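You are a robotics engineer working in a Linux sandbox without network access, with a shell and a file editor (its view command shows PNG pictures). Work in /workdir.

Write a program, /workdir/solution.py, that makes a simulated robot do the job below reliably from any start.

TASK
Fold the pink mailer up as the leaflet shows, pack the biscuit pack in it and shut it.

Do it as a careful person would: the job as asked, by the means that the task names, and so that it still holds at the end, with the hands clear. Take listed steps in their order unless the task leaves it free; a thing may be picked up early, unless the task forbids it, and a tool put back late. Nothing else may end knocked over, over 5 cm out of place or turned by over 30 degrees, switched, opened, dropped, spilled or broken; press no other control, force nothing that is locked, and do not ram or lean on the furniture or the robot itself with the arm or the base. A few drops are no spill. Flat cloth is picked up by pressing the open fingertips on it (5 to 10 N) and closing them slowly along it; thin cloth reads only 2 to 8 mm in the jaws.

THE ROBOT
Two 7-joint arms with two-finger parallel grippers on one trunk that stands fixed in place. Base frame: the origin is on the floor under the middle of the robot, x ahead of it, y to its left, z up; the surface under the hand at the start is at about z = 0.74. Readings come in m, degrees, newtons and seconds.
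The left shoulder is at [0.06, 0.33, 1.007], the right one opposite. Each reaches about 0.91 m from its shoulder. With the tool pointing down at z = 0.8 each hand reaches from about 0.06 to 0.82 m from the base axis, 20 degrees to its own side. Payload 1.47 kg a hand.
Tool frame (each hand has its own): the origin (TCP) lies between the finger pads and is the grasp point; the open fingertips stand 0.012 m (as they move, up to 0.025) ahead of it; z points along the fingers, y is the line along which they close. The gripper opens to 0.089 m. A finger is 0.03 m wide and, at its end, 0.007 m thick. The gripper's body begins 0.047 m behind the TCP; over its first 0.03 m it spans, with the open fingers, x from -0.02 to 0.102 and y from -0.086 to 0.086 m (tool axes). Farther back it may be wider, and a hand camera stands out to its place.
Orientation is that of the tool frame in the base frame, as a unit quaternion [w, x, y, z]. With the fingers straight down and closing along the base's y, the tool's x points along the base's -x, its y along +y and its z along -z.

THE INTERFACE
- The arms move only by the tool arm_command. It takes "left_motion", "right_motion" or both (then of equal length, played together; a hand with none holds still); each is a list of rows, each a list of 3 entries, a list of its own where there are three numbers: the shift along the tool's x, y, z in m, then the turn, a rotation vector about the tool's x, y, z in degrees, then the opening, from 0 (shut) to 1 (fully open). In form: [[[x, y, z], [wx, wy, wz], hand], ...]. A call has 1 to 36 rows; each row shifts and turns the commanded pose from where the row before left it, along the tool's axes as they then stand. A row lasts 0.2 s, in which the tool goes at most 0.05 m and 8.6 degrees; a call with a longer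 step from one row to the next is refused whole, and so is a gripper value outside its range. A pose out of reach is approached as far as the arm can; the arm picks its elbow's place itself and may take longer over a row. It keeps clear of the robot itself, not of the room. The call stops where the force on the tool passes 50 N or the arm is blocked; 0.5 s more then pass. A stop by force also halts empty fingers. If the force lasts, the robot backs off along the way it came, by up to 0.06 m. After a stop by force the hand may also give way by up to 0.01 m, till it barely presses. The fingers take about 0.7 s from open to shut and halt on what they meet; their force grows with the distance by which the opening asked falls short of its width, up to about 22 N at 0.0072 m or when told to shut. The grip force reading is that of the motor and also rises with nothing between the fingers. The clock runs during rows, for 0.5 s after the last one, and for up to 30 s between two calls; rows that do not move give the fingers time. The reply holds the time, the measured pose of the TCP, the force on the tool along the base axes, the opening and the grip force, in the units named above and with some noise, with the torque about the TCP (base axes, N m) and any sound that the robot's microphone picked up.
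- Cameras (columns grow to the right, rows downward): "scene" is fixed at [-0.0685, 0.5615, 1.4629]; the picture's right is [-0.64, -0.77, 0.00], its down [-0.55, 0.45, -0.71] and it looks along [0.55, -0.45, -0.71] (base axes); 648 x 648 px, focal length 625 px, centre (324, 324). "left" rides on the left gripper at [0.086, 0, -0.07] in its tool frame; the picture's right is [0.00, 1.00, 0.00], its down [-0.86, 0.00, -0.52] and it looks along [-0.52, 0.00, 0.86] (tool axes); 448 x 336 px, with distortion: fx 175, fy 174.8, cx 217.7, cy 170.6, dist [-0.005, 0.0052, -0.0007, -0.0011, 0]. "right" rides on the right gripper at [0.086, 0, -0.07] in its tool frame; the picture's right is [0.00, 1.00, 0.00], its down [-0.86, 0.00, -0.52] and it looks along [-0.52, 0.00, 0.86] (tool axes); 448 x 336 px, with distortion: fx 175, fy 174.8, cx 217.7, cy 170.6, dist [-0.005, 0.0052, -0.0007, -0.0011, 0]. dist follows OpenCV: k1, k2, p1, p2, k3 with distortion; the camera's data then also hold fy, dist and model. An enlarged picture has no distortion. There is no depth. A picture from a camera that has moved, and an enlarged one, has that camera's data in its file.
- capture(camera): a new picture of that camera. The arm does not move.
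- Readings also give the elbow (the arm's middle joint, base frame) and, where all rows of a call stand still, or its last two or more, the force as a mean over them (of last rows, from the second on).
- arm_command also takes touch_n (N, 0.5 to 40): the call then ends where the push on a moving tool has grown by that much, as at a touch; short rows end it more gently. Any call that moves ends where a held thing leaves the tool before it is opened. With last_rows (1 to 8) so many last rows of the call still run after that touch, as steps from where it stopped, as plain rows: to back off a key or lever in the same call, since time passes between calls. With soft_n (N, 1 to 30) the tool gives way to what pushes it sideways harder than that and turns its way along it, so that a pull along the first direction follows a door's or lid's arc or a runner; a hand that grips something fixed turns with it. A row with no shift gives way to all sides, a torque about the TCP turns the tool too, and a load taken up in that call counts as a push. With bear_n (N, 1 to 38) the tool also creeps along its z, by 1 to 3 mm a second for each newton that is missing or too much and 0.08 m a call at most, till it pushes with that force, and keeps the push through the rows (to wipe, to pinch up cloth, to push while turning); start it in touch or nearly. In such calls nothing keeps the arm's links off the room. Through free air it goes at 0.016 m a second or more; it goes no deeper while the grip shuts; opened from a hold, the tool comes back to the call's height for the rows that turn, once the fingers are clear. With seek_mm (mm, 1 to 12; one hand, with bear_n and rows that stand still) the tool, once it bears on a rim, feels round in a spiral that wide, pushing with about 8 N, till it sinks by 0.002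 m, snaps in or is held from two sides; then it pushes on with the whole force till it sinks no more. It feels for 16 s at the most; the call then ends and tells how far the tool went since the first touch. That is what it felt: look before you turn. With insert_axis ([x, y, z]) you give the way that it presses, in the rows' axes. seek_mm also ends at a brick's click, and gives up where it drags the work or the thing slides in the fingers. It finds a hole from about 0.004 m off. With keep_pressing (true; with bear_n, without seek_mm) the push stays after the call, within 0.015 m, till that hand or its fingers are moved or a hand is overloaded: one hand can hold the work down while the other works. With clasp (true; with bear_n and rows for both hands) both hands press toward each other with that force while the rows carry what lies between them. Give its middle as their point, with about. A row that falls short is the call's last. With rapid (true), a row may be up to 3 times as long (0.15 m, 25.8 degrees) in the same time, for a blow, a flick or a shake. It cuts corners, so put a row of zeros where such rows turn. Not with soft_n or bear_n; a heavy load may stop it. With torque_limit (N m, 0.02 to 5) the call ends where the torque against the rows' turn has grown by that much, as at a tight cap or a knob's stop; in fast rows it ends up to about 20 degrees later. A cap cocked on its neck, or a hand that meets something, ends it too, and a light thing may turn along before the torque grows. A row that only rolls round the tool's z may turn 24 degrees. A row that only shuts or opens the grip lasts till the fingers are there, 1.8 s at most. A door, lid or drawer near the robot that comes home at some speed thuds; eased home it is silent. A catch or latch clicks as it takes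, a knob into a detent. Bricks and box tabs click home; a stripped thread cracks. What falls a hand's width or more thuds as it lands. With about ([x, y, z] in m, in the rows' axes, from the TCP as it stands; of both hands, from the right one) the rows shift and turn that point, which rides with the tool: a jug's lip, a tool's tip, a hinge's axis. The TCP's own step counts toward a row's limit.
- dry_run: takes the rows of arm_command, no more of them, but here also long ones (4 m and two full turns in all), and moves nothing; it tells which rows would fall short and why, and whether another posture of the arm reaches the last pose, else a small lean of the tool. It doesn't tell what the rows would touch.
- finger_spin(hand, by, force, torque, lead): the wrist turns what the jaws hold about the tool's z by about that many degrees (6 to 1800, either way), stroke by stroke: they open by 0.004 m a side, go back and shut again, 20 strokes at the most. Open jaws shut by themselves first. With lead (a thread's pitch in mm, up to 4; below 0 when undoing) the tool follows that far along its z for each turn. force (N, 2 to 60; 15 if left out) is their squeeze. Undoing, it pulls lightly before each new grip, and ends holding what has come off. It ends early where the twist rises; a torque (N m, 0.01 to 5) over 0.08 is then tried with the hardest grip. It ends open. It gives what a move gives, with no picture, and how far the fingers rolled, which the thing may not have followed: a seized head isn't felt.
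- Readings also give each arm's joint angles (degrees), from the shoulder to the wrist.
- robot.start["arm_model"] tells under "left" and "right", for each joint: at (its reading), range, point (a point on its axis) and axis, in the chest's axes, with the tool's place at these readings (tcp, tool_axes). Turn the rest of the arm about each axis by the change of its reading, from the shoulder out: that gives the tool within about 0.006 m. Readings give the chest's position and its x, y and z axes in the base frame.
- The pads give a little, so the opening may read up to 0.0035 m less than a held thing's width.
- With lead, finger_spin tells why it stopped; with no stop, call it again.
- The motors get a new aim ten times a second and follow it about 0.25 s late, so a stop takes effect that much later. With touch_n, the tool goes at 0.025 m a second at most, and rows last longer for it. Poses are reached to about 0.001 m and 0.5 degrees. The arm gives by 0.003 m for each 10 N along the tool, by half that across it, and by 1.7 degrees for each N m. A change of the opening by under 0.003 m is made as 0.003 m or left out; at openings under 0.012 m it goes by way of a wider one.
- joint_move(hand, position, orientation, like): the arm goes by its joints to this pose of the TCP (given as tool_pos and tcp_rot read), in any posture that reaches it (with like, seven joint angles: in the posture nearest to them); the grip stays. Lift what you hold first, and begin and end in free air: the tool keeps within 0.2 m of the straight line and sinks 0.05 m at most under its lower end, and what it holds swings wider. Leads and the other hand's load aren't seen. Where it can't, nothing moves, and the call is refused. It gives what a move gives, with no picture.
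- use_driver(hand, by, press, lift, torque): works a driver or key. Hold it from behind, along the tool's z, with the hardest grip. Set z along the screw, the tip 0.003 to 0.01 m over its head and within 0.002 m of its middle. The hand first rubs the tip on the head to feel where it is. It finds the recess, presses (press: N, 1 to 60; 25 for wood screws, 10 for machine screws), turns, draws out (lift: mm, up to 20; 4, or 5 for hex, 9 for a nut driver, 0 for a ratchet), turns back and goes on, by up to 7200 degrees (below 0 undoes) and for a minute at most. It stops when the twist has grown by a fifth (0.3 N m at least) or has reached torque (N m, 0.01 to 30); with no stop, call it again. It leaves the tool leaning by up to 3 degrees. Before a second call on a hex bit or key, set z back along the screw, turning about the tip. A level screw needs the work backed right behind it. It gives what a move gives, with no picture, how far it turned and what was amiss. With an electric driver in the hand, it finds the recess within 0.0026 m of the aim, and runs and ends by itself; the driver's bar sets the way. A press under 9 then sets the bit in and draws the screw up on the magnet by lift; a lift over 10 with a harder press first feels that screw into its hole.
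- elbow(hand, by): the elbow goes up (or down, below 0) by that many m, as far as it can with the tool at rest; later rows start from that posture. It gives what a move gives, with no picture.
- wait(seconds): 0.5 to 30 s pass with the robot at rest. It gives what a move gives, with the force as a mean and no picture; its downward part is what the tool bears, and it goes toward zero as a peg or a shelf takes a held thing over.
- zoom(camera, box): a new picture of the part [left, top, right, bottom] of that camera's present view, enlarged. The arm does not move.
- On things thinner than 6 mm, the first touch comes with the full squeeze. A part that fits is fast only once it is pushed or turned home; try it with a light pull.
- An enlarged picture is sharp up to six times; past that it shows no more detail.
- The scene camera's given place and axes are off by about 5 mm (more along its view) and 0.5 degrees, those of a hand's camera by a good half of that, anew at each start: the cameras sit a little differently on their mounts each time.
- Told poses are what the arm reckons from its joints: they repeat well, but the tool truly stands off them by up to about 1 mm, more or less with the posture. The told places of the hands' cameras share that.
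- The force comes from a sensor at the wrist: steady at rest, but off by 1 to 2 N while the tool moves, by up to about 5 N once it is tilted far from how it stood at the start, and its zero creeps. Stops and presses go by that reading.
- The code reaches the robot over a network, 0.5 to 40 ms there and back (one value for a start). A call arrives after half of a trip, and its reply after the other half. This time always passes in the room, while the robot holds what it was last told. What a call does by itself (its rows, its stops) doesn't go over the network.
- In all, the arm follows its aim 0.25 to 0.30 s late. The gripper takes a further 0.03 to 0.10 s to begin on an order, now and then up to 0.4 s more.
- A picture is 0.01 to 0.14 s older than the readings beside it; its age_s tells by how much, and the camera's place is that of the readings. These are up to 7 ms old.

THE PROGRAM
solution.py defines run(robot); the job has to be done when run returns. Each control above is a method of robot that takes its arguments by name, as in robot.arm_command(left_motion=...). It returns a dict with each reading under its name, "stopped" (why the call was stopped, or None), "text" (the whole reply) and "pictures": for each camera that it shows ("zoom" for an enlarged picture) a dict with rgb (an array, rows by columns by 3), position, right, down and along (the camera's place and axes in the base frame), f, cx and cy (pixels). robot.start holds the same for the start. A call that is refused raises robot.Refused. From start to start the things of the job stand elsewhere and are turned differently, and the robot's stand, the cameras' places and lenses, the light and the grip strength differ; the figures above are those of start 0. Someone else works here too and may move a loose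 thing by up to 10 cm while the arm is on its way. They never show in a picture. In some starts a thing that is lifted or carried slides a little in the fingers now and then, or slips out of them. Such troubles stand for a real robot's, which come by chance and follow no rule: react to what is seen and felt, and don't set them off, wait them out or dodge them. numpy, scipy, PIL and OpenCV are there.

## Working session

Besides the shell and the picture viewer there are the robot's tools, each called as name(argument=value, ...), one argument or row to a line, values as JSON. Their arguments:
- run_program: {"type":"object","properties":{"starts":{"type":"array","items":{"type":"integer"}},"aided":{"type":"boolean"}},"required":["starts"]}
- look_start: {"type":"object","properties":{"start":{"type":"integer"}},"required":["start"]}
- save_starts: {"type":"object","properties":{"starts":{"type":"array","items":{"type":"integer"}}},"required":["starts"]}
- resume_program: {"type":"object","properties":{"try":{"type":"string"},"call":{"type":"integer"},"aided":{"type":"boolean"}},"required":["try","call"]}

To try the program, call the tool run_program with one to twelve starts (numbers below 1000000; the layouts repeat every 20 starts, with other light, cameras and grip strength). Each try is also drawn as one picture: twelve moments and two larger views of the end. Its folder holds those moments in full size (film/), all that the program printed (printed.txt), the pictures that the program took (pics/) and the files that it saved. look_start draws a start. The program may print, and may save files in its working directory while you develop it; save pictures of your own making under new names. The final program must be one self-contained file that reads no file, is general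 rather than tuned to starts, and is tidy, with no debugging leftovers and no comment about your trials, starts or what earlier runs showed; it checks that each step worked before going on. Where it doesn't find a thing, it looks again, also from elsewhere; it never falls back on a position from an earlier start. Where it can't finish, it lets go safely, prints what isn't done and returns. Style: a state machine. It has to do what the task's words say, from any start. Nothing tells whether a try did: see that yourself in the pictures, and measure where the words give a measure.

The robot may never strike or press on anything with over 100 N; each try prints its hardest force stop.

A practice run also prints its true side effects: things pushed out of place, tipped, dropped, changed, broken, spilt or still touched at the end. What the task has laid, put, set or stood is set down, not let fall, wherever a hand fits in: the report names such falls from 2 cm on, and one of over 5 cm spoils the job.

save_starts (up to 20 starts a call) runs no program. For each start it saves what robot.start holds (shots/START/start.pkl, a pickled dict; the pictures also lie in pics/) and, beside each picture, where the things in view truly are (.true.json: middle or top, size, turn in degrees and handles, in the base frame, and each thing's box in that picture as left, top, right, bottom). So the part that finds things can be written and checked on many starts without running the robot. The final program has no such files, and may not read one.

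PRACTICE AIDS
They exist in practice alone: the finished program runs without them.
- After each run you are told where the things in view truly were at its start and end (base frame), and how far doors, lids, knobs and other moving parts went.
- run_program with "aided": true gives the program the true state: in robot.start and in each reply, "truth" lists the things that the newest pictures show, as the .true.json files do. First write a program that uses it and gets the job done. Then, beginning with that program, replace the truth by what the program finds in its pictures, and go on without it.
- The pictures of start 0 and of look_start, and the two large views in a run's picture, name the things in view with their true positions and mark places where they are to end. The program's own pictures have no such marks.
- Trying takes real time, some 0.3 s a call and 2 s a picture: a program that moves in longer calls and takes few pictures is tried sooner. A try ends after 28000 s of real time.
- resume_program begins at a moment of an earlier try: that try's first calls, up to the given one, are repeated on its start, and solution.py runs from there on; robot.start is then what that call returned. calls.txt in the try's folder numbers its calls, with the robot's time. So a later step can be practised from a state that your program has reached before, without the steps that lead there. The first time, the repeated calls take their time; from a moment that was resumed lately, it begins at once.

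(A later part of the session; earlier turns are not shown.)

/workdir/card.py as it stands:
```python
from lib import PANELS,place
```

View /workdir/v/a.png

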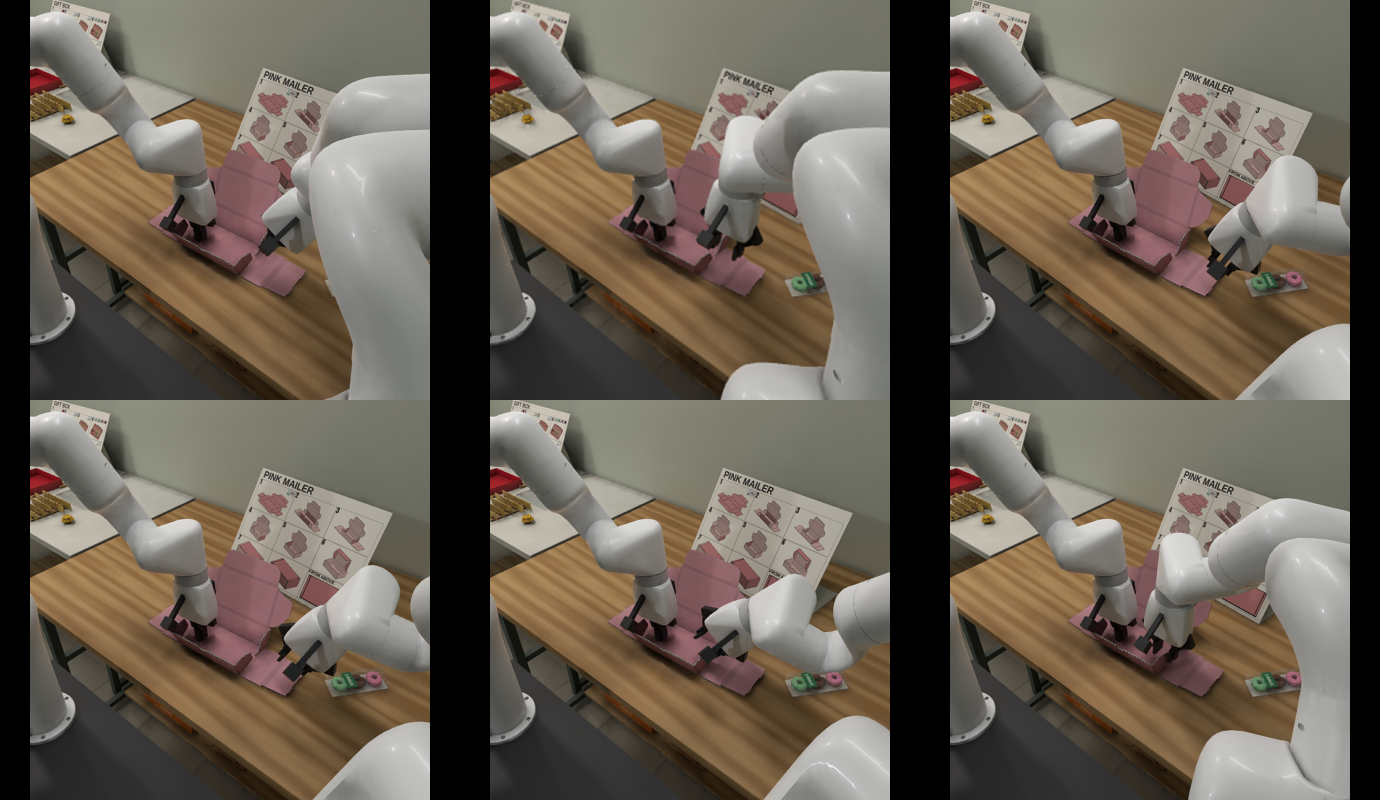

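```bash
cd /workdir; ls; cat lib.py
```

```text
B
L
__pycache__
card.py
clr.py
e.py
geo.py
lib.py
lib0.py
model.pkl
mont.py
pics
poses.pkl
runs
shots
solution.py
start0
steps.py
t.py
v
import numpy as np, cv2, time, json
from scipy.spatial.transform import Rotation as Rot
np.set_printoptions(precision=4, suppress=True, linewidth=200)
TZ=0.74
_log=None
def print(*a):
    global _log
    if _log is None: _log=open('log.txt','w')
    _log.write(' '.join(str(x) for x in a)+'\n'); _log.flush()
def tipz(g): return (24.55-55+np.sqrt(55**2-(44.4*g-9.5)**2))/1000
def tcp(P,R,g,side,x=0,back=0,out=0):
    return P-R@np.array([x,side*(0.0444*g+out),tipz(g)-back])
def unit(v):
    v=np.asarray(v,float); return v/np.linalg.norm(v)
def rot(axis,deg):
    return Rot.from_rotvec(unit(axis)*np.radians(deg)).as_matrix()
X,Y,Z=np.eye(3)
DOWN=np.array([[-1.,0,0],[0,1,0],[0,0,-1]])
def quat2R(q): return Rot.from_quat([q[1],q[2],q[3],q[0]]).as_matrix()
def R2quat(R):
    q=Rot.from_matrix(R).as_quat(); return [float(q[3]),float(q[0]),float(q[1]),float(q[2])]
class Bot:
    def __init__(s,robot):
        s.r=robot; s.last=robot.start; s.n=0
        s.p={};s.R={};s.g={}
        for h in('left','right'):
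            s.sync(h); s.g[h]=min(1,s.last[h+'_width']/0.0888)
            if s.g[h]<0.03: s.g[h]=0
        s.T={}; s.M=np.eye(3); s.model=robot.start.get('arm_model'); s.chest=np.array(robot.start['chest position'])
        s.note(robot.start)
    def note(s,r):
        if "left_tool_pos" in r: s.last=r
        if r.get('truth'):
            t=r['truth']; t=t['things'] if isinstance(t,dict) else t
            s.now={x['name'].replace('pink mailer ',''):x for x in t}
            s.T.update(s.now)
        return r
    def sync(s,h):
        s.p[h]=np.array(s.last[h+'_tool_pos']); s.R[h]=quat2R(s.last[h+'_tcp_rot'])
    def pos(s,h): return np.array(s.last[h+'_tool_pos'])
    def F(s,h): return np.array(s.last[h+'_contact_force'])
    def plan(s,h,wps,v,w):
        p,R,g=s.p[h],s.R[h],s.g[h]; out=[]
        for wp in wps:
            P,Q,G=(list(wp)+[None]*3)[:3]
            P=p if P is None else np.asarray(P,float); Q=R if Q is None else Q; G=g if G is None else G
            rv=Rot.from_matrix(R.T@Q).as_rotvec()
            n=max(1,int(np.ceil(max(np.linalg.norm(P-p)/(v*.2),np.degrees(np.linalg.norm(rv))/(w*.2))-1e-6)))
            if len(wp)>3: n=max(n,wp[3])
            for k in range(1,n+1):
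                out.append((p+(P-p)*k/n,R@Rot.from_rotvec(rv*k/n).as_matrix(),g+(G-g)*k/n))
            p,R,g=P,Q,G
        return out
    def play(s,tr,**kw):
        n=max(len(t) for t in tr.values())
        for h in tr: tr[h]=tr[h]+[tr[h][-1]]*(n-len(tr[h]))
        for a in range(0,n,36):
            args={}; p0=dict(s.p)
            for h,t in tr.items():
                rows=[]
                for P,Q,G in t[a:a+36]:
                    rows.append([(s.R[h].T@(P-s.p[h])).tolist(),np.degrees(Rot.from_matrix(s.R[h].T@Q).as_rotvec()).tolist(),float(np.clip(G,0,1))])
                    s.p[h],s.R[h],s.g[h]=P,Q,G
                args[h+'_motion']=rows
            r=s.note(s.r.arm_command(**args,**kw)); s.n+=1
            for h in tr:
                if not r['stopped'] and np.linalg.norm(s.pos(h)-s.p[h])>.002+.0012*np.linalg.norm(s.F(h)):
                    print('SHORT',h,np.round((s.pos(h)-s.p[h])*1000),[l for l in r['text'].split('\n') if not l.startswith(('left','right','chest','clock'))]); s.sync(h)
            if r['stopped']:
                print('STOP',r['stopped'][:90])
                for h in tr:
                    pts=np.array([p0[h]]+[t[0] for t in tr[h][a:a+36]]); m=s.pos(h); best=None
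                    for k in range(len(pts)-1):
                        d=pts[k+1]-pts[k]; f=np.clip((m-pts[k])@d/max(d@d,1e-12),0,1); e=np.linalg.norm(pts[k]+f*d-m)
                        if best is None or e<best[0]: best=(e,pts[k]+f*d,tr[h][a+k])
                    s.p[h],s.R[h],s.g[h]=best[1],best[2][1],best[2][2]
                break
        return r
    def go(s,left=None,right=None,v=0.2,w=40,**kw):
        tr={h:s.plan(h,wps,v,w) for h,wps in(('left',left),('right',right)) if wps}
        return s.play(tr,**kw)
    def mv(s,h,*wps,**kw):
        return s.go(**{h:list(wps)},**kw)
    def st(s,tag=''):
        print(tag,'t=%.1f'%s.last['clock'],*[f"{h[0].upper()} e{np.round(s.M.T@(s.pos(h)-s.p[h])*1000,1)} F{np.round(s.M.T@s.F(h),1)} w{s.last[h+'_width']*1000:.0f}".replace('  ',' ') for h in('left','right')])
    def ang(s,tag=''):
        ab=lambda n:''.join(w[0] for w in n.split()).upper()
        print(tag,' '.join(f"{ab(n)}={t['now']:.0f}" for n,t in sorted(s.now.items()) if 'now' in t and abs(t['now'])>0.6), s.moved())
    def moved(s):
        m=s.now.get('pink mailer')
        if not m: return ''
        k=(tuple(m['centre']),m['yaw'],m['tilt']); o=getattr(s,'k0',None); s.k0=k
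        return '' if k==o else k
    def frame(s):
        m=s.T['pink mailer']; c=np.array(m['centre']); c[2]=TZ
        a=np.radians(m['yaw']+90)
        s.M=rot(Z,np.degrees(a)); return c,s.M
def project(pic,P):
    d=np.asarray(P,float)-pic['position']
    z=d@pic['along']
    return np.stack([pic['cx']+pic['f']*(d@pic['right'])/z,pic['cy']+pic['f']*(d@pic['down'])/z],-1)
def snap(b,name,P,half=0.2,cam='scene'):
    pic=b.r.start['pictures'].get(cam) if cam=='scene' and b.r.start['pictures'].get(cam) else None
    if pic is None:
        pic=b.note(b.r.capture(camera=cam))['pictures'][cam]
    c=project(pic,P); k=half*pic['f']/((np.asarray(P)-pic['position'])@pic['along'])
    H,W=pic['rgb'].shape[:2]; k=min(k,H/2)
    c=np.clip(c,k,[W-k,H-k])
    r=b.note(b.r.zoom(camera=cam,box=[int(c[0]-k),int(c[1]-k),int(c[0]+k),int(c[1]+k)]))
    cv2.imwrite(name+'.png',r['pictures']['zoom']['rgb'][:,:,::-1])
    return r['pictures']['zoom']
def cs(t): return np.array([np.cos(np.radians(t)),np.sin(np.radians(t))])
def arc(L,d,t0,t1,n):
    return [((L-d)*cs(t)[0]+1.5*cs(t)[1],1.8-1.5*cs(t)[0]+(L-d)*cs(t)[1]) for t in np.linspace(t0,t1,n)]
STILL=(None,None,None,2)
from scipy.optimize import least_squares
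def fk(m,q):
    R=np.eye(3); t=np.zeros(3); pts=[]
    for pt,ax,a0,a in zip(m['point'],m['axis'],m['at'],q):
        pts.append(R@pt+t)
        Q=rot(ax,a-a0); t=t+R@(np.array(pt)-Q@pt); R=R@Q
    return R@m['tcp']+t,R@np.array(m['tool_axes']).T,np.array(pts)
def ik(b,h,p,R,q7=None,swivel=0):
    m=b.model[h]; lim=np.array(m['range']); best=None
    d=np.asarray(p)-b.chest-m['point'][0]; sg=m['axis'][0][2]
    yaw=np.degrees(np.arctan2(d[1],d[0]))
    for w in ([-120,0,120] if q7 is None else [q7]):
        q0=np.array([sg*yaw,10,0,120,0,50,w],float)
        def res(q):
            P,Q,_=fk(m,q)
            return np.r_[(P+b.chest-p)*1000,Rot.from_matrix(Q.T@R).as_rotvec()*300,(q[2]-swivel)*0.01,np.maximum(0,lim[:,0]+25-q)*0.03,np.maximum(0,q-lim[:,1]+25)*0.03]
        r=least_squares(res,q0,bounds=(lim[:,0],lim[:,1]),max_nfev=40)
        if best is None or r.cost<best.cost: best=r
    return best.x
def jmove(b,h,p,R,**kw):
    q=ik(b,h,p,R,**kw)
    r=b.note(b.r.joint_move(hand=h,position=np.asarray(p).tolist(),orientation=R2quat(R),like=q.tolist()))
    b.p[h]=np.asarray(p,float); b.R[h]=R
    print('jmove',h,np.round(q),r[h+'_joint angles'],r['stopped'],np.round((b.pos(h)-p)*1000,1))
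def press(b,h,F,lat=(0,0)):
    f0=b.F(h); want=np.array([lat[0],lat[1],F]); 
    for k in range(6):
        e=want-(b.F(h)-f0)
        if k and abs(e[2])<1.5 and np.hypot(*e[:2])<1.2: break
        b.mv(h,(b.p[h]-e*np.array([0.0004,0.0004,0.00042]),None,None,2),STILL)
    print('press',k,np.round(b.F(h)-f0,1))
# ---------------- mailer-frame helpers (mm, degrees) ----------------
import pickle
def az(a): return np.array([np.cos(np.radians(a)),np.sin(np.radians(a)),0.])
class Job(Bot):
    def __init__(s,robot):
        super().__init__(robot)
        if s.model is None: s.model=pickle.load(open('/workdir/model.pkl','rb'))
        s.up={}
        if 'pink mailer' not in s.T: s.look()
        s.c,_=s.frame()
    def look(s):
        s.note(s.r.capture(camera='scene'))
    def refind(s):
        s.look(); s.c,_=s.frame()
    def W(s,u,v,z): return s.c+s.M@np.array([u,v,z])/1000
    def U(s,P): return s.M.T@(np.asarray(P)-s.c)*1000
    def aim(s,cam,lean=0,to=0): return s.M@rot(az(to+90),lean)@rot(Z,cam-180)@DOWN
    def at(s,P,R,g,finger=None,out=0,n=1):
        side=0 if finger is None else np.sign(R[:,1]@s.M@az(finger))
        return (tcp(s.W(*P),R,g,side,out=out/1000),R,g,n)
    def on(s,panel,P,R,gap=0,**ang):
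        """shut fingertips touching a panel's face at flat point P (z=0 outer face, 3 inner)"""
        Q,t=place(ang)[panel]; n=Q[:,2]*(1 if P[2] else -1); a=-R.T@s.M@n
        return s.at(Q@P+t+n*(max(abs(a[0])*14.5+abs(a[1])*6.5,abs(a[0])*8+abs(a[1])*13.5-a[2]*10)+gap),R,0)
    def f(s,h): return s.M.T@s.F(h)
    def hold(s,h,u,v,R,g,F,z=3,above=60):
        low=abs(R[2,0])*14+abs(R[2,1])*(44.4*g+5)
        s.mv(h,s.at((u,v,z+above),R,g),s.at((u,v,z+low+2),R,g),STILL)
        s.up[h]=s.p[h].copy(); f0=s.F(h)
        r=s.p[h]-s.chest-s.model[h]['point'][0]; r[2]=0; way=(0.27*unit(r)+0.5*Z)/1000
        s.mv(h,(s.p[h]-Z*0.002,),(s.p[h]-Z*0.002-way*F,None,None,3),STILL)
        for k in range(4):
            e=F*Z-(s.F(h)-f0)
            if abs(e[2])<0.12*F and np.hypot(*e[:2])<1.5: break
            s.mv(h,(s.p[h]-way*e[2]-0.0005*e*[1,1,0],None,None,2),STILL)
        print('hold',k,np.round(s.M.T@(s.F(h)-f0),1))
    def let(s,h,rise=60,v=0.2):
        for k in range(2):
            if not s.mv(h,(s.up[h]+Z*0.001,None,None,3),(s.up[h]+Z*rise/1000,),v=v)['stopped']: break
    def engage(s,h,edge,out,R,N,g=0.5):
        """pad of the outer finger against a card edge lying on the table; returns (depth, z)"""
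        n=az(out); C=lambda e,z:s.at(np.array([*edge,0])+n*e+Z*z,R,g,out)
        s.mv(h,C(8,40),C(8,2.5),STILL); f0=s.F(h); z=2.5
        for k in range(8):
            z-=1 if k else 2; s.mv(h,C(8,z),STILL); f=(s.F(h)-f0)[2]
            if f>0.6: break
        z+=f*0.4-0.2; d=N*0.8
        s.mv(h,C(0,z),C(-d,z)[:3]+(3,),STILL)
        for k in range(3):
            f=s.M.T@(s.F(h)-f0)@n
            if f>N*.88: break
            d+=min(3,(N-f)*.8); s.mv(h,C(-d,z),STILL)
        print('engage z %.1f d %.1f'%(z,d),np.round(s.f(h),1)); s.f0=f0
        return d,z
    def rep(s,h,tag=''):
        s.ang('%s F%s'%(tag,np.round(s.f(h),1)))
def _mirror(p,su,sv): return [(su*u,sv*v) for u,v in p]
def _panels():
    P={'base':(None,None,None,[(-52.5,-93.2),(52.5,-93.2),(52.5,93.2),(-52.5,93.2)])}
    notch=[(-105.2+11*np.sin(a),11*np.cos(a)) for a in np.linspace(0,np.pi,7)]
    P['front']=('base',(-52.5,0),Y,[(-52.5,-90),(-52.5,90),(-105.2,90)]+notch+[(-105.2,-90)])
    P['back']=('base',(52.5,0),-Y,[(52.5,-90),(105.6,-90),(105.6,90),(52.5,90)])
    P['lid']=('back',(105.6,0),-Y,[(105.6,-82),(207.2,-82),(207.2,82),(105.6,82)])
    corner=[(231+22*np.sin(a),55+22*np.cos(a)) for a in np.linspace(0,np.pi/2,5)]
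    P['tuck']=('lid',(207.2,0),-Y,[(207.2,77)]+corner+_mirror(corner[::-1],1,-1)+[(207.2,-77)])
    ear=[(55.5,90),(55.5,133),(59.5,137.4),(87,137.4),(101.3,112.6),(102.7,90)]
    wing=[(108,82),(109.2,89),(112.5,96.3),(118,103),(127.3,111),(150.5,125.2),(184.2,125.2),(199.6,82)]
    for s,n in((1,'L'),(-1,'R')):
        P['fear'+n]=('front',(0,90*s),s*X,_mirror(ear,-1,s))
        P['bear'+n]=('back',(0,90*s),s*X,_mirror(ear,1,s))
        P['wing'+n]=('lid',(0,82*s),s*X,_mirror(wing,1,s))
        P['outer'+n]=('base',(0,93.2*s),s*X,_mirror([(-53.7,93.2),(53.7,93.2),(53.7,146.4),(-53.7,146.4)],1,s))
        P['top'+n]=('outer'+n,(0,146.4*s),s*X,_mirror([(-49.7,146.4),(49.7,146.4),(49.7,153.1),(-49.7,153.1)],1,s))
        half=[(49.5,153.1),(46.5,202.5),(37,202.5),(37,205.8),(17,205.8),(17,202.5)]
        P['inner'+n]=('top'+n,(0,153.1*s),s*X,_mirror(half+_mirror(half[::-1],-1,1),1,s))
    return P
PANELS=_panels()
def place(ang):
    T={}
    for n,(par,pt,ax,poly) in PANELS.items():
        if par is None: T[n]=(np.eye(3),np.zeros(3)); continue
        R,t=T[par]; Q=rot(ax,ang.get(n,0)); p=np.array([*pt,1.5])
        T[n]=(R@Q,t+R@(p-Q@p))
    return T
def on(panel,P,**ang):
    R,t=place(ang)[panel]; return R@P+t
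GIVE=np.array([.9,.9,.45])
def back_path(b,V):
    """(angle, waypoint) of the shut left fingers turning the back wall up"""
    out=[]
    for t,s,lean in ((12,28,8),(22,26,10),(32,24,14),(42,21,18),(52,18,20),(62,15,20)):
        E=on('back',(253,V,0),back=t); c,n=cs(lean)
        out.append((t,b.at(E+13.5*np.array([c,0,-n])-s*np.array([n,0,c]),b.aim(90,lean,0),0)))
    for t,r,lean in ((72,186,22),(84,184,30),(96,175,38),(106,130,40),(114,80,40),(122,42,38),(134,42,32),(146,42,30),(160,42,30)):
        out.append((t,b.on('back',(52.5+r,V,0),b.aim(90,lean,0),back=t)))
    return out
def ear_path(b,name,R,wall,angles,r=36,z=10):
    su=-1 if name[0]=='f' else 1; sv=1 if name[-1]=='L' else -1; w='front' if su<0 else 'back'
    return [(t,b.on(name,(su*(52.5+z),sv*(90+r+max(0,30-t)*.16),0),R,**{w:wall,name:t})) for t in angles]
def roll_path(b,s,u=-15):
    """(hinge angles, waypoint): the inner finger turns a side over, the outer one backs its wall"""
    n='L' if s>0 else 'R'; out=[]
    for outer,top,inner,r,lean,gap in ((10,0,0,92,45,12),(25,0,0,92,45,20),(40,0,0,92,45,33),(55,0,0,92,45,45),(70,0,0,92,45,55),(88,0,0,92,45,55),
            (90,30,0,94,45,55),(90,60,0,94,40,None),(90,90,0,94,28,None),(90,90,25,96,15,None),(90,90,50,96,5,None),(90,90,70,97,0,None),(90,90,84,99,0,None)):
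        A={'outer'+n:outer,'top'+n:top,'inner'+n:inner}; R=b.aim(180,lean,90*s)
        Q,t=place(A)['inner'+n]; inward=np.array([0,-s*cs(lean)[0],cs(lean)[1]])
        P=Q@[u,s*(93.2+r),0]+t-Q[:,2]*3.25*abs(Q[:,2]@inward)
        if gap is None: gap=(95.5-s*P[1])/cs(lean)[0]-3.25
        out.append((A,b.at(P,R,gap/88.8,-90*s,3.25)))
    return out
```

```bash
cd /workdir; cat steps.py; echo ------; cat e.py; echo -----; cat clr.py; cat B L
```

```text
HAND={1:'left',-1:'right'}
def lift(b,h,R,hinge,out,L,z,d,N,T,ts,v=0.04):
    """friction lift of an edge that lies L from the hinge point, toward azimuth out"""
    wps=[]; n=az(out)
    for t in ts:
        c,s=cs(t); F=N*(-c*n-s*Z)+T*min(1,t/14)*(-s*n+c*Z)
        P=np.array([*hinge,z])+L*(c*n+s*Z)+F*[d/N,d/N,GIVE[2]]
        wps.append(b.at(P,R,.5,out))
    b.mv(h,*wps,STILL,v=v)
    return P
def page_turn(b,V=-60):
    R=b.aim(90,5,180)
    b.hold('left',72,V,b.aim(90,32,0),0,25)
    d,z=b.engage('right',(-105.2,V),180,R,9)
    P=lift(b,'right',R,(52.5,V),180,157.7,z,d,8,1.6,np.arange(2,54,3),v=.06); b.rep('right','up')
    P=lift(b,'right',R,(52.5,V),180,157.7,z,d*.8,8,1.6,(44,36,28,22),v=.1)
    b.mv('right',b.at(P-[22,0,0],R,.5,180),b.at((-125,V,70),R,.5,180)); 
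    b.let('left',40,v=0.05); b.ang('let')
def front_wall(b,V=-60):
    R=b.aim(90,5,180); RL=b.aim(90,28,0)
    b.hold('left',18,V,RL,0,28,above=45)
    d,z=b.engage('right',(-105.2,V),180,R,13)
    P=lift(b,'right',R,(-52.5,V),180,52.7,z,d,13,4.7,np.arange(3,47,3),v=.03); b.rep('right','lift')
    P=lift(b,'right',R,(-52.5,V),180,52.7,z,d*.8,13,2,(36,28,22),v=.06)
    b.mv('right',b.at((-115,V,P[2]),R,.5,180),b.at((-115,V,3),R,.5,180)); b.rep('right','rel')
    b.let('left',35,v=.08); b.hold('left',24,62,RL,0,28,above=40)
    def T(t,s=13):
        P=on('front',(-105.2,V,0),front=t)-s*Z if t<85 else on('front',(-105.2+s,V,0),front=t)
        c,n=cs(t); P=P+GIVE*4*np.array([n,0,c])
        P[2]=max(P[2],2)
        return b.at(P,R,.5,180)
    b.mv('right',*[T(t) for t in (15,22,30,40,50,60,75,90,105,120,135,145,155)],STILL,v=.06); b.rep('right','max')
    b.mv('right',*[T(t) for t in (140,120,100,80,60)],v=.06); b.rep('right','rest')
    b.mv('right',b.at((-75,V,90),R,.5,180))
    b.let('left',90); b.refind(); b.ang('front')
def back_wall(b,V=-35):
    path=[w for t,w in back_path(b,V)]; RH=b.aim(90,45,-90); p,R,g,_=path[0]; out=b.M@X*.008
    b.go(left=[b.at((120,V,150),R,0),(p+out+Z*.1,R,0)],right=[b.at((-30,-130,110),b.aim(90,25,-90),0),b.at((-8,-124,75),RH,0)])
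    b.hold('right',-8,-124,RH,0,28)
    b.mv('left',(p+out,R,0),path[0])
    for a,c in ((1,4),(4,7),(7,10),(10,13)):
        b.mv('left',*path[a:c],STILL,v=.12); b.rep('left',c)
    for t in (150,156,162):
        b.mv('left',b.on('back',(94.5,V,0),b.aim(90,30,0),back=t),STILL,v=.05); b.rep('left',t)
    b.mv('left',*[b.on('back',(94.5,V,0),b.aim(90,l,0),back=t) for t,l in ((145,30),(130,34),(115,38),(100,42),(85,45))],b.at((110,V,50),b.aim(90,45,0),0),v=.06)
    b.refind(); b.ang('back')
    b.mv('left',b.at((150,V,90),b.aim(90,25,0),0),b.at((130,200,170),b.aim(90,10,90),0))
    b.let('right',90)
def carry(b,x,y,heading,V=-45):
    R=b.aim(90,25,-90)
    b.mv('right',b.at((-56,V-30,100),R,.45),b.at((-56,V,16),R,.45),b.at((-52.5,V,16),R,0,n=4)); b.rep('right','pinch'); b.st()
    b.c=np.array([x,y,TZ]); b.M=rot(Z,heading)
    b.mv('right',b.at((-52.5,V,16),b.aim(90,25,-90),0),STILL,v=.1,w=15); b.refind(); b.rep('right','carried')
def ears(b,s,front=90):
    h=HAND[s]; n=h[0].upper(); b.refind(); back=b.T['back wall']['now']
    R=b.aim(180,48,112*s); path=[w for t,w in ear_path(b,'bear'+n,R,back,(-25,0,25,50,75,100,120,140,160,140,110,80,60),z=14)]
    p=path[0][0]+b.M@[0,s*.045,.03]
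    jmove(b,h,p+b.M@[0,s*.02,.08],R)
    b.mv(h,(p,R,0),path[0]); b.mv(h,*path[1:9],STILL,v=.08); b.look(); b.rep(h,'bear')
    b.mv(h,*path[9:],(path[-1][0]+b.M@[0,s*.03,.07],),v=.1); b.look(); b.rep(h,'rest')
    R=b.aim(180,30,80*s); path=[w for t,w in ear_path(b,'fear'+n,R,front,(-25,0,25,50,75,100,120,140,160,140,110,80,60),z=12)]
    p=path[0][0]+b.M@[0,s*.02,.07]
    b.mv(h,(p,R,0),path[0]); b.mv(h,*path[1:9],STILL,v=.08); b.look(); b.rep(h,'fear')
    b.mv(h,*path[9:],(path[-1][0]+b.M@[0,s*.02,.08],),v=.1); b.look(); b.rep(h,'rest')
def side(b,s):
    h=HAND[s]; R=b.aim(180,5,90*s); b.refind()
    d,z=b.engage(h,(-27,205.8*s),90*s,R,4.5)
    P=lift(b,h,R,(-27,93.2*s),90*s,112.6,z,d,4.5,1.3,np.arange(2,52,3),v=.06); b.look(); b.rep(h,'lift')
    P=lift(b,h,R,(-27,93.2*s),90*s,112.6,z,d*.8,4.5,.5,(42,34,26),v=.1)
    path=roll_path(b,s); p,Q,g,_=path[0][1]
    b.mv(h,b.at(P+[0,20*s,0],R,.5,90*s),b.at((-27,225*s,90),R,.5,90*s),(p+b.M@[0,s*.045,.05],Q,g),(p+b.M@[0,s*.04,.003],Q,g)); b.look(); b.rep(h,'rest')
    for a,c in ((0,3),(3,6),(6,7),(7,8),(8,9),(9,10),(10,11),(11,12),(12,13)):
        b.mv(h,*[w for _,w in path[a:c]],STILL,v=.06,w=20); b.look(); b.rep(h,c)
        if c==10: snap(b,'s%d'%(2+s),b.W(0,0,50),.2)
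    r=b.mv(h,b.at((-15,89.8*s,14),b.aim(180),0,n=4),STILL); b.look(); b.rep(h,'pinch'); b.st(); print([l for l in r['text'].split('\n') if not l.startswith(('left','right','chest','clock'))])
def swap(b):
    R=b.aim(180,6,90)
    b.mv('right',b.at((-52.5,-45,16),b.aim(90,25,-90),.6,n=4),b.at((-56,-85,110),b.aim(90,25,-90),.6),b.at((-56,-150,150),b.aim(90,25,-90),0))
    b.refind()
    jmove(b,'left',b.W(-12,90,130),R)
    b.hold('left',-12,55,R,0,28,above=70)
def heard(r): return [l for l in r['text'].split('\n') if not l.startswith(('left','right','chest','clock'))]
------
def run(robot):
    b=Job(robot); b.g['right']=0
    swap(b); ears(b,-1,73)
    jmove(b,'right',b.W(-27,-200,120),b.aim(180,5,-90))
    side(b,-1); snap(b,'s2',b.W(0,0,50),.2)
-----
import numpy as np,cv2,pickle,builtins
from lib import *
from card import PANELS,place
print=builtins.print
from scipy.spatial import cKDTree
POSES=pickle.load(open('poses.pkl','rb'))
def boxpts(lo,hi,step=4):
    ax=[np.linspace(a,b,max(2,int((b-a)/step)+1)) for a,b in zip(lo,hi)]
    G=np.stack(np.meshgrid(*ax,indexing='ij'),-1).reshape(-1,3)
    return G[(np.isclose(G,lo)|np.isclose(G,hi)).any(1)]
def bar(a,b,hx,r):
    a,b=np.array(a,float),np.array(b,float); n=int(np.linalg.norm(b-a)/3)+2; o=[]
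    for t in np.linspace(0,1,n):
        c=a+(b-a)*t
        for k in np.linspace(0,2*np.pi,8,endpoint=False):
            for x in np.linspace(-hx,hx,4): o.append([x,c[0]+r*np.cos(k),c[1]+r*np.sin(k)])
    return np.array(o)
from functools import lru_cache
@lru_cache(None)
def gripper(g):
    w=44.4*g; tz=tipz(g)*1000; P={}
    f=np.vstack([boxpts((-15,w,tz-40),(15,w+6.5,tz),2),boxpts((-8,w+6.5,tz-42),(8,w+13,tz-8),3)])
    j=(w+10,tz-46); k=(46+34*g,-41-24*g)
    kn=np.vstack([bar(j,(20,-66),14,6),bar(j,(j[0]+15+2*g,j[1]-15),8,6),bar((j[0]+15+2*g,j[1]-15),k,7,6),bar(k,(35,-70-10*g),7,6)])
    m=np.array([1,-1,1])
    P['finger']=np.vstack([f,f*m]); P['knuckle']=np.vstack([kn,kn*m])
    b=[]
    for z in np.arange(-46,-151,-4):
        hx=23+(-46-z)*.135; hy=50-max(0,-90-z)*.12
        b.append(boxpts((-hx,-hy,z),(hx,hy,z+.01),4 if z==-46 else 5))
        if z!=-46: b[-1]=b[-1][(np.abs(b[-1][:,0])>hx-.1)|(np.abs(b[-1][:,1])>hy-.1)]
    b=np.vstack(b); P['body']=b[(np.abs(b[:,0])/(24+(-46-b[:,2])*.135))**6+(np.abs(b[:,1])/51)**6<1.55]
    P['box']=boxpts((-56,-16,-118),(-32,16,-80))
    P['cam']=np.vstack([boxpts((-12,-12,-12),(12,12,12))@rot(Y,-31).T+[93,0,-83],boxpts((0,-7,-4),(60,7,4))@rot(Y,-32).T+[36,0,-122]])
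    P['ring']=np.vstack([[[38*np.cos(a),38*np.sin(a),z] for a in np.linspace(0,6.28,50) for z in range(-180,-149,5)],boxpts((-10,38,-172),(10,52,-152))])
    return P
class Sim(Job):
    def __init__(s,start=19):
        st=pickle.load(open(f'shots/{start}/start.pkl','rb')); s.model=st['arm_model']; s.chest=np.array(st['chest position'])
        x,y,h=POSES[start][:3]; s.c=np.array([x,y,.74]); s.M=rot(Z,np.degrees(h)); s.q={}
    def hand(s,h,wp,arm=True):
        p,R,g=wp[:3]; out={n:(q/1000@R.T+p-s.c)@s.M*1000 for n,q in gripper(round(g,2)).items()}
        caps=[]
        if arm:
            q=ik(s,h,p,R); s.q[h]=q; m=s.model[h]; P,Q,pts=fk(m,q); pts=pts+s.chest
            err=np.linalg.norm(P+s.chest-p)*1000
            if err>1: print('  IK err',h,round(err,1))
            Rr=np.eye(3)
            for ax,a0,a in list(zip(m['axis'],m['at'],q))[:4]: Rr=Rr@rot(ax,a-a0)
            a5=Rr@np.array(m['axis'][4]); e2=pts[4]-a5*((pts[4]-pts[3])@a5)
            fl=p-R[:,2]*.18
            for a,b_,r in((pts[1],pts[3],60),(pts[3],e2,55),(e2,pts[4]+(e2-pts[4])*.45,52),(e2,pts[4],45),(pts[4],fl-R[:,2]*.05,42),(fl-R[:,2]*.03,fl-R[:,2]*.105,42)):
                caps.append((s.U(a),s.U(b_),r))
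        return out,caps
def cardpts(ang,step=2.5):
    T=place(ang); out={}
    for n,(_,_,_,poly) in PANELS.items():
        poly=np.array(poly,np.float32); lo,hi=poly.min(0),poly.max(0)
        if n not in _cp:
            G=np.stack(np.meshgrid(*[np.linspace(a,b,int((b-a)/step)+2) for a,b in zip(lo,hi)]),-1).reshape(-1,2)
            _cp[n]=np.array([[*g,1.5] for g in G if cv2.pointPolygonTest(poly,(float(g[0]),float(g[1])),True)>-.1])
        out[n]=_cp[n]@T[n][0].T+T[n][1]
    return out
_cp={}
def segd(P,a,b):
    d=b-a; t=np.clip((P-a)@d/(d@d),0,1); return np.linalg.norm(P-a-t[:,None]*d,axis=1)
def clear(s,ang,left=None,right=None,lim=15,arm=True,tag='',draw=None,skip=()):
    H={h:s.hand(h,wp,arm) for h,wp in(('left',left),('right',right)) if wp is not None}
    C=cardpts(ang); trees={n:cKDTree(p) for n,p in C.items()}; o=[]
    for h,(G,caps) in H.items():
        for n,p in G.items():
            if n!='finger' and p[:,2].min()<lim: o.append((p[:,2].min(),h[0]+'.'+n,'table'))
            if p[:,0].max()>300: o.append((320-(p[:,0]-p[:,2]*.3).max(),h[0]+'.'+n,'leaflet'))
            for c,t in trees.items():
                d=t.query(p,distance_upper_bound=lim+2)[0].min()-1.5
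                if d<lim: o.append((d,h[0]+'.'+n,c))
        for k,(a,b,r) in enumerate(caps):
            for c,p in C.items(): o.append((segd(p,a,b).min()-r,h[0]+'.arm%d'%k,c))
            if k>1: o.append((min(a[2],b[2])-r,h[0]+'.arm%d'%k,'table'))
    if len(H)==2:
        (A,ca),(B,cb)=H['left'],H['right']
        for n,p in A.items():
            t=cKDTree(p)
            for m,q in B.items(): o.append((t.query(q,distance_upper_bound=40)[0].min(),'l.'+n,'r.'+m))
        for k,(a,b,r) in enumerate(ca):
            for m,q in B.items(): o.append((segd(q,a,b).min()-r-10,'l.arm%d'%k,'r.'+m))
            for j,(c,d,r2) in enumerate(cb): o.append((segd(c+np.linspace(0,1,30)[:,None]*(d-c),a,b).min()-r-r2-10,'l.arm%d'%k,'r.arm%d'%j))
        for k,(a,b,r) in enumerate(cb):
            for m,q in A.items(): o.append((segd(q,a,b).min()-r-10,'l.'+m,'r.arm%d'%k))
    o=sorted(x for x in o if x[0]<lim and not any(k in x[1]+'/'+x[2] for k in skip))
    print(tag,' '.join(f'{a}/{b}={d:.0f}' for d,a,b in o),*([{h[0]:np.round(s.q[h]).astype(int).tolist() for h in H}] if arm else []))
    if draw is not None:
        ims=[]
        for V in (np.array([[1,0,0],[0,0,-1],[0,1,0]]),np.array([[0,-1,0],[0,0,-1],[1,0,0]]),np.array([[0,-1,0],[-1,0,0],[0,0,-1]])):
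            pts=[(p,(180,130,255)) for p in C.values()]+[(p,(255,120,60) if h=='left' else (60,200,60)) for h,(G,_) in H.items() for p in G.values()]
            P=np.vstack([p for p,_ in pts])@V.T; col=np.vstack([np.tile(c,(len(p),1)) for p,c in pts])
            im=np.full((400,520,3),255,np.uint8); cy=340 if V[1,2] else 230
            for i in np.argsort(-P[:,2]):
                x,y=int(260+P[i,0]),int(cy+P[i,1])
                if 0<=x<519 and 0<=y<399: im[y:y+2,x:x+2]=col[i]*np.clip(.75-P[i,2]/500,.3,1)
            for h,(_,caps) in H.items():
                for a,b,r in caps[2:]:
                    for e in(a,b): cv2.circle(im,(int(260+(V@e)[0]),int(cy+(V@e)[1])),r,(255,120,60) if h=='left' else (60,200,60))
            ims.append(im)
        draw.append(np.hstack(ims))
SIMS={}
def reach(h,fn,tag='',starts=range(20),**kw):
    Q=[];E=[]
    for k in starts:
        s=SIMS.setdefault(k,None) or Sim(k); SIMS[k]=s
        p,R=fn(s)[:2]; q=ik(s,h,p,R,**kw); P,Rr,_=fk(s.model[h],q)
        Q.append(q); E.append(max(np.linalg.norm(P+s.chest-p)*1000,np.degrees(Rot.from_matrix(Rr.T@R).magnitude())))
    Q=np.array(Q); E=np.array(E)
    print(tag,h[0],'err %.0f'%E.max(),[k for k,e in zip(starts,E) if e>1],' '.join('%d..%d'%(a,b) for a,b in zip(Q.min(0),Q.max(0))))
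#!/bin/bash
cat lib.py steps.py e.py > solution.py; python -m py_compile solution.py
#!/bin/bash
cat $(ls -d runs/* | tail -${1:-1} | head -1)/log.txt | sed -E 's/ t=[0-9.]+//; s/\[ /[/g; s/  +/ /g' | tr '\n' '|' | sed 's/|\([a-zA-Z]\)/\n\1/g'
```

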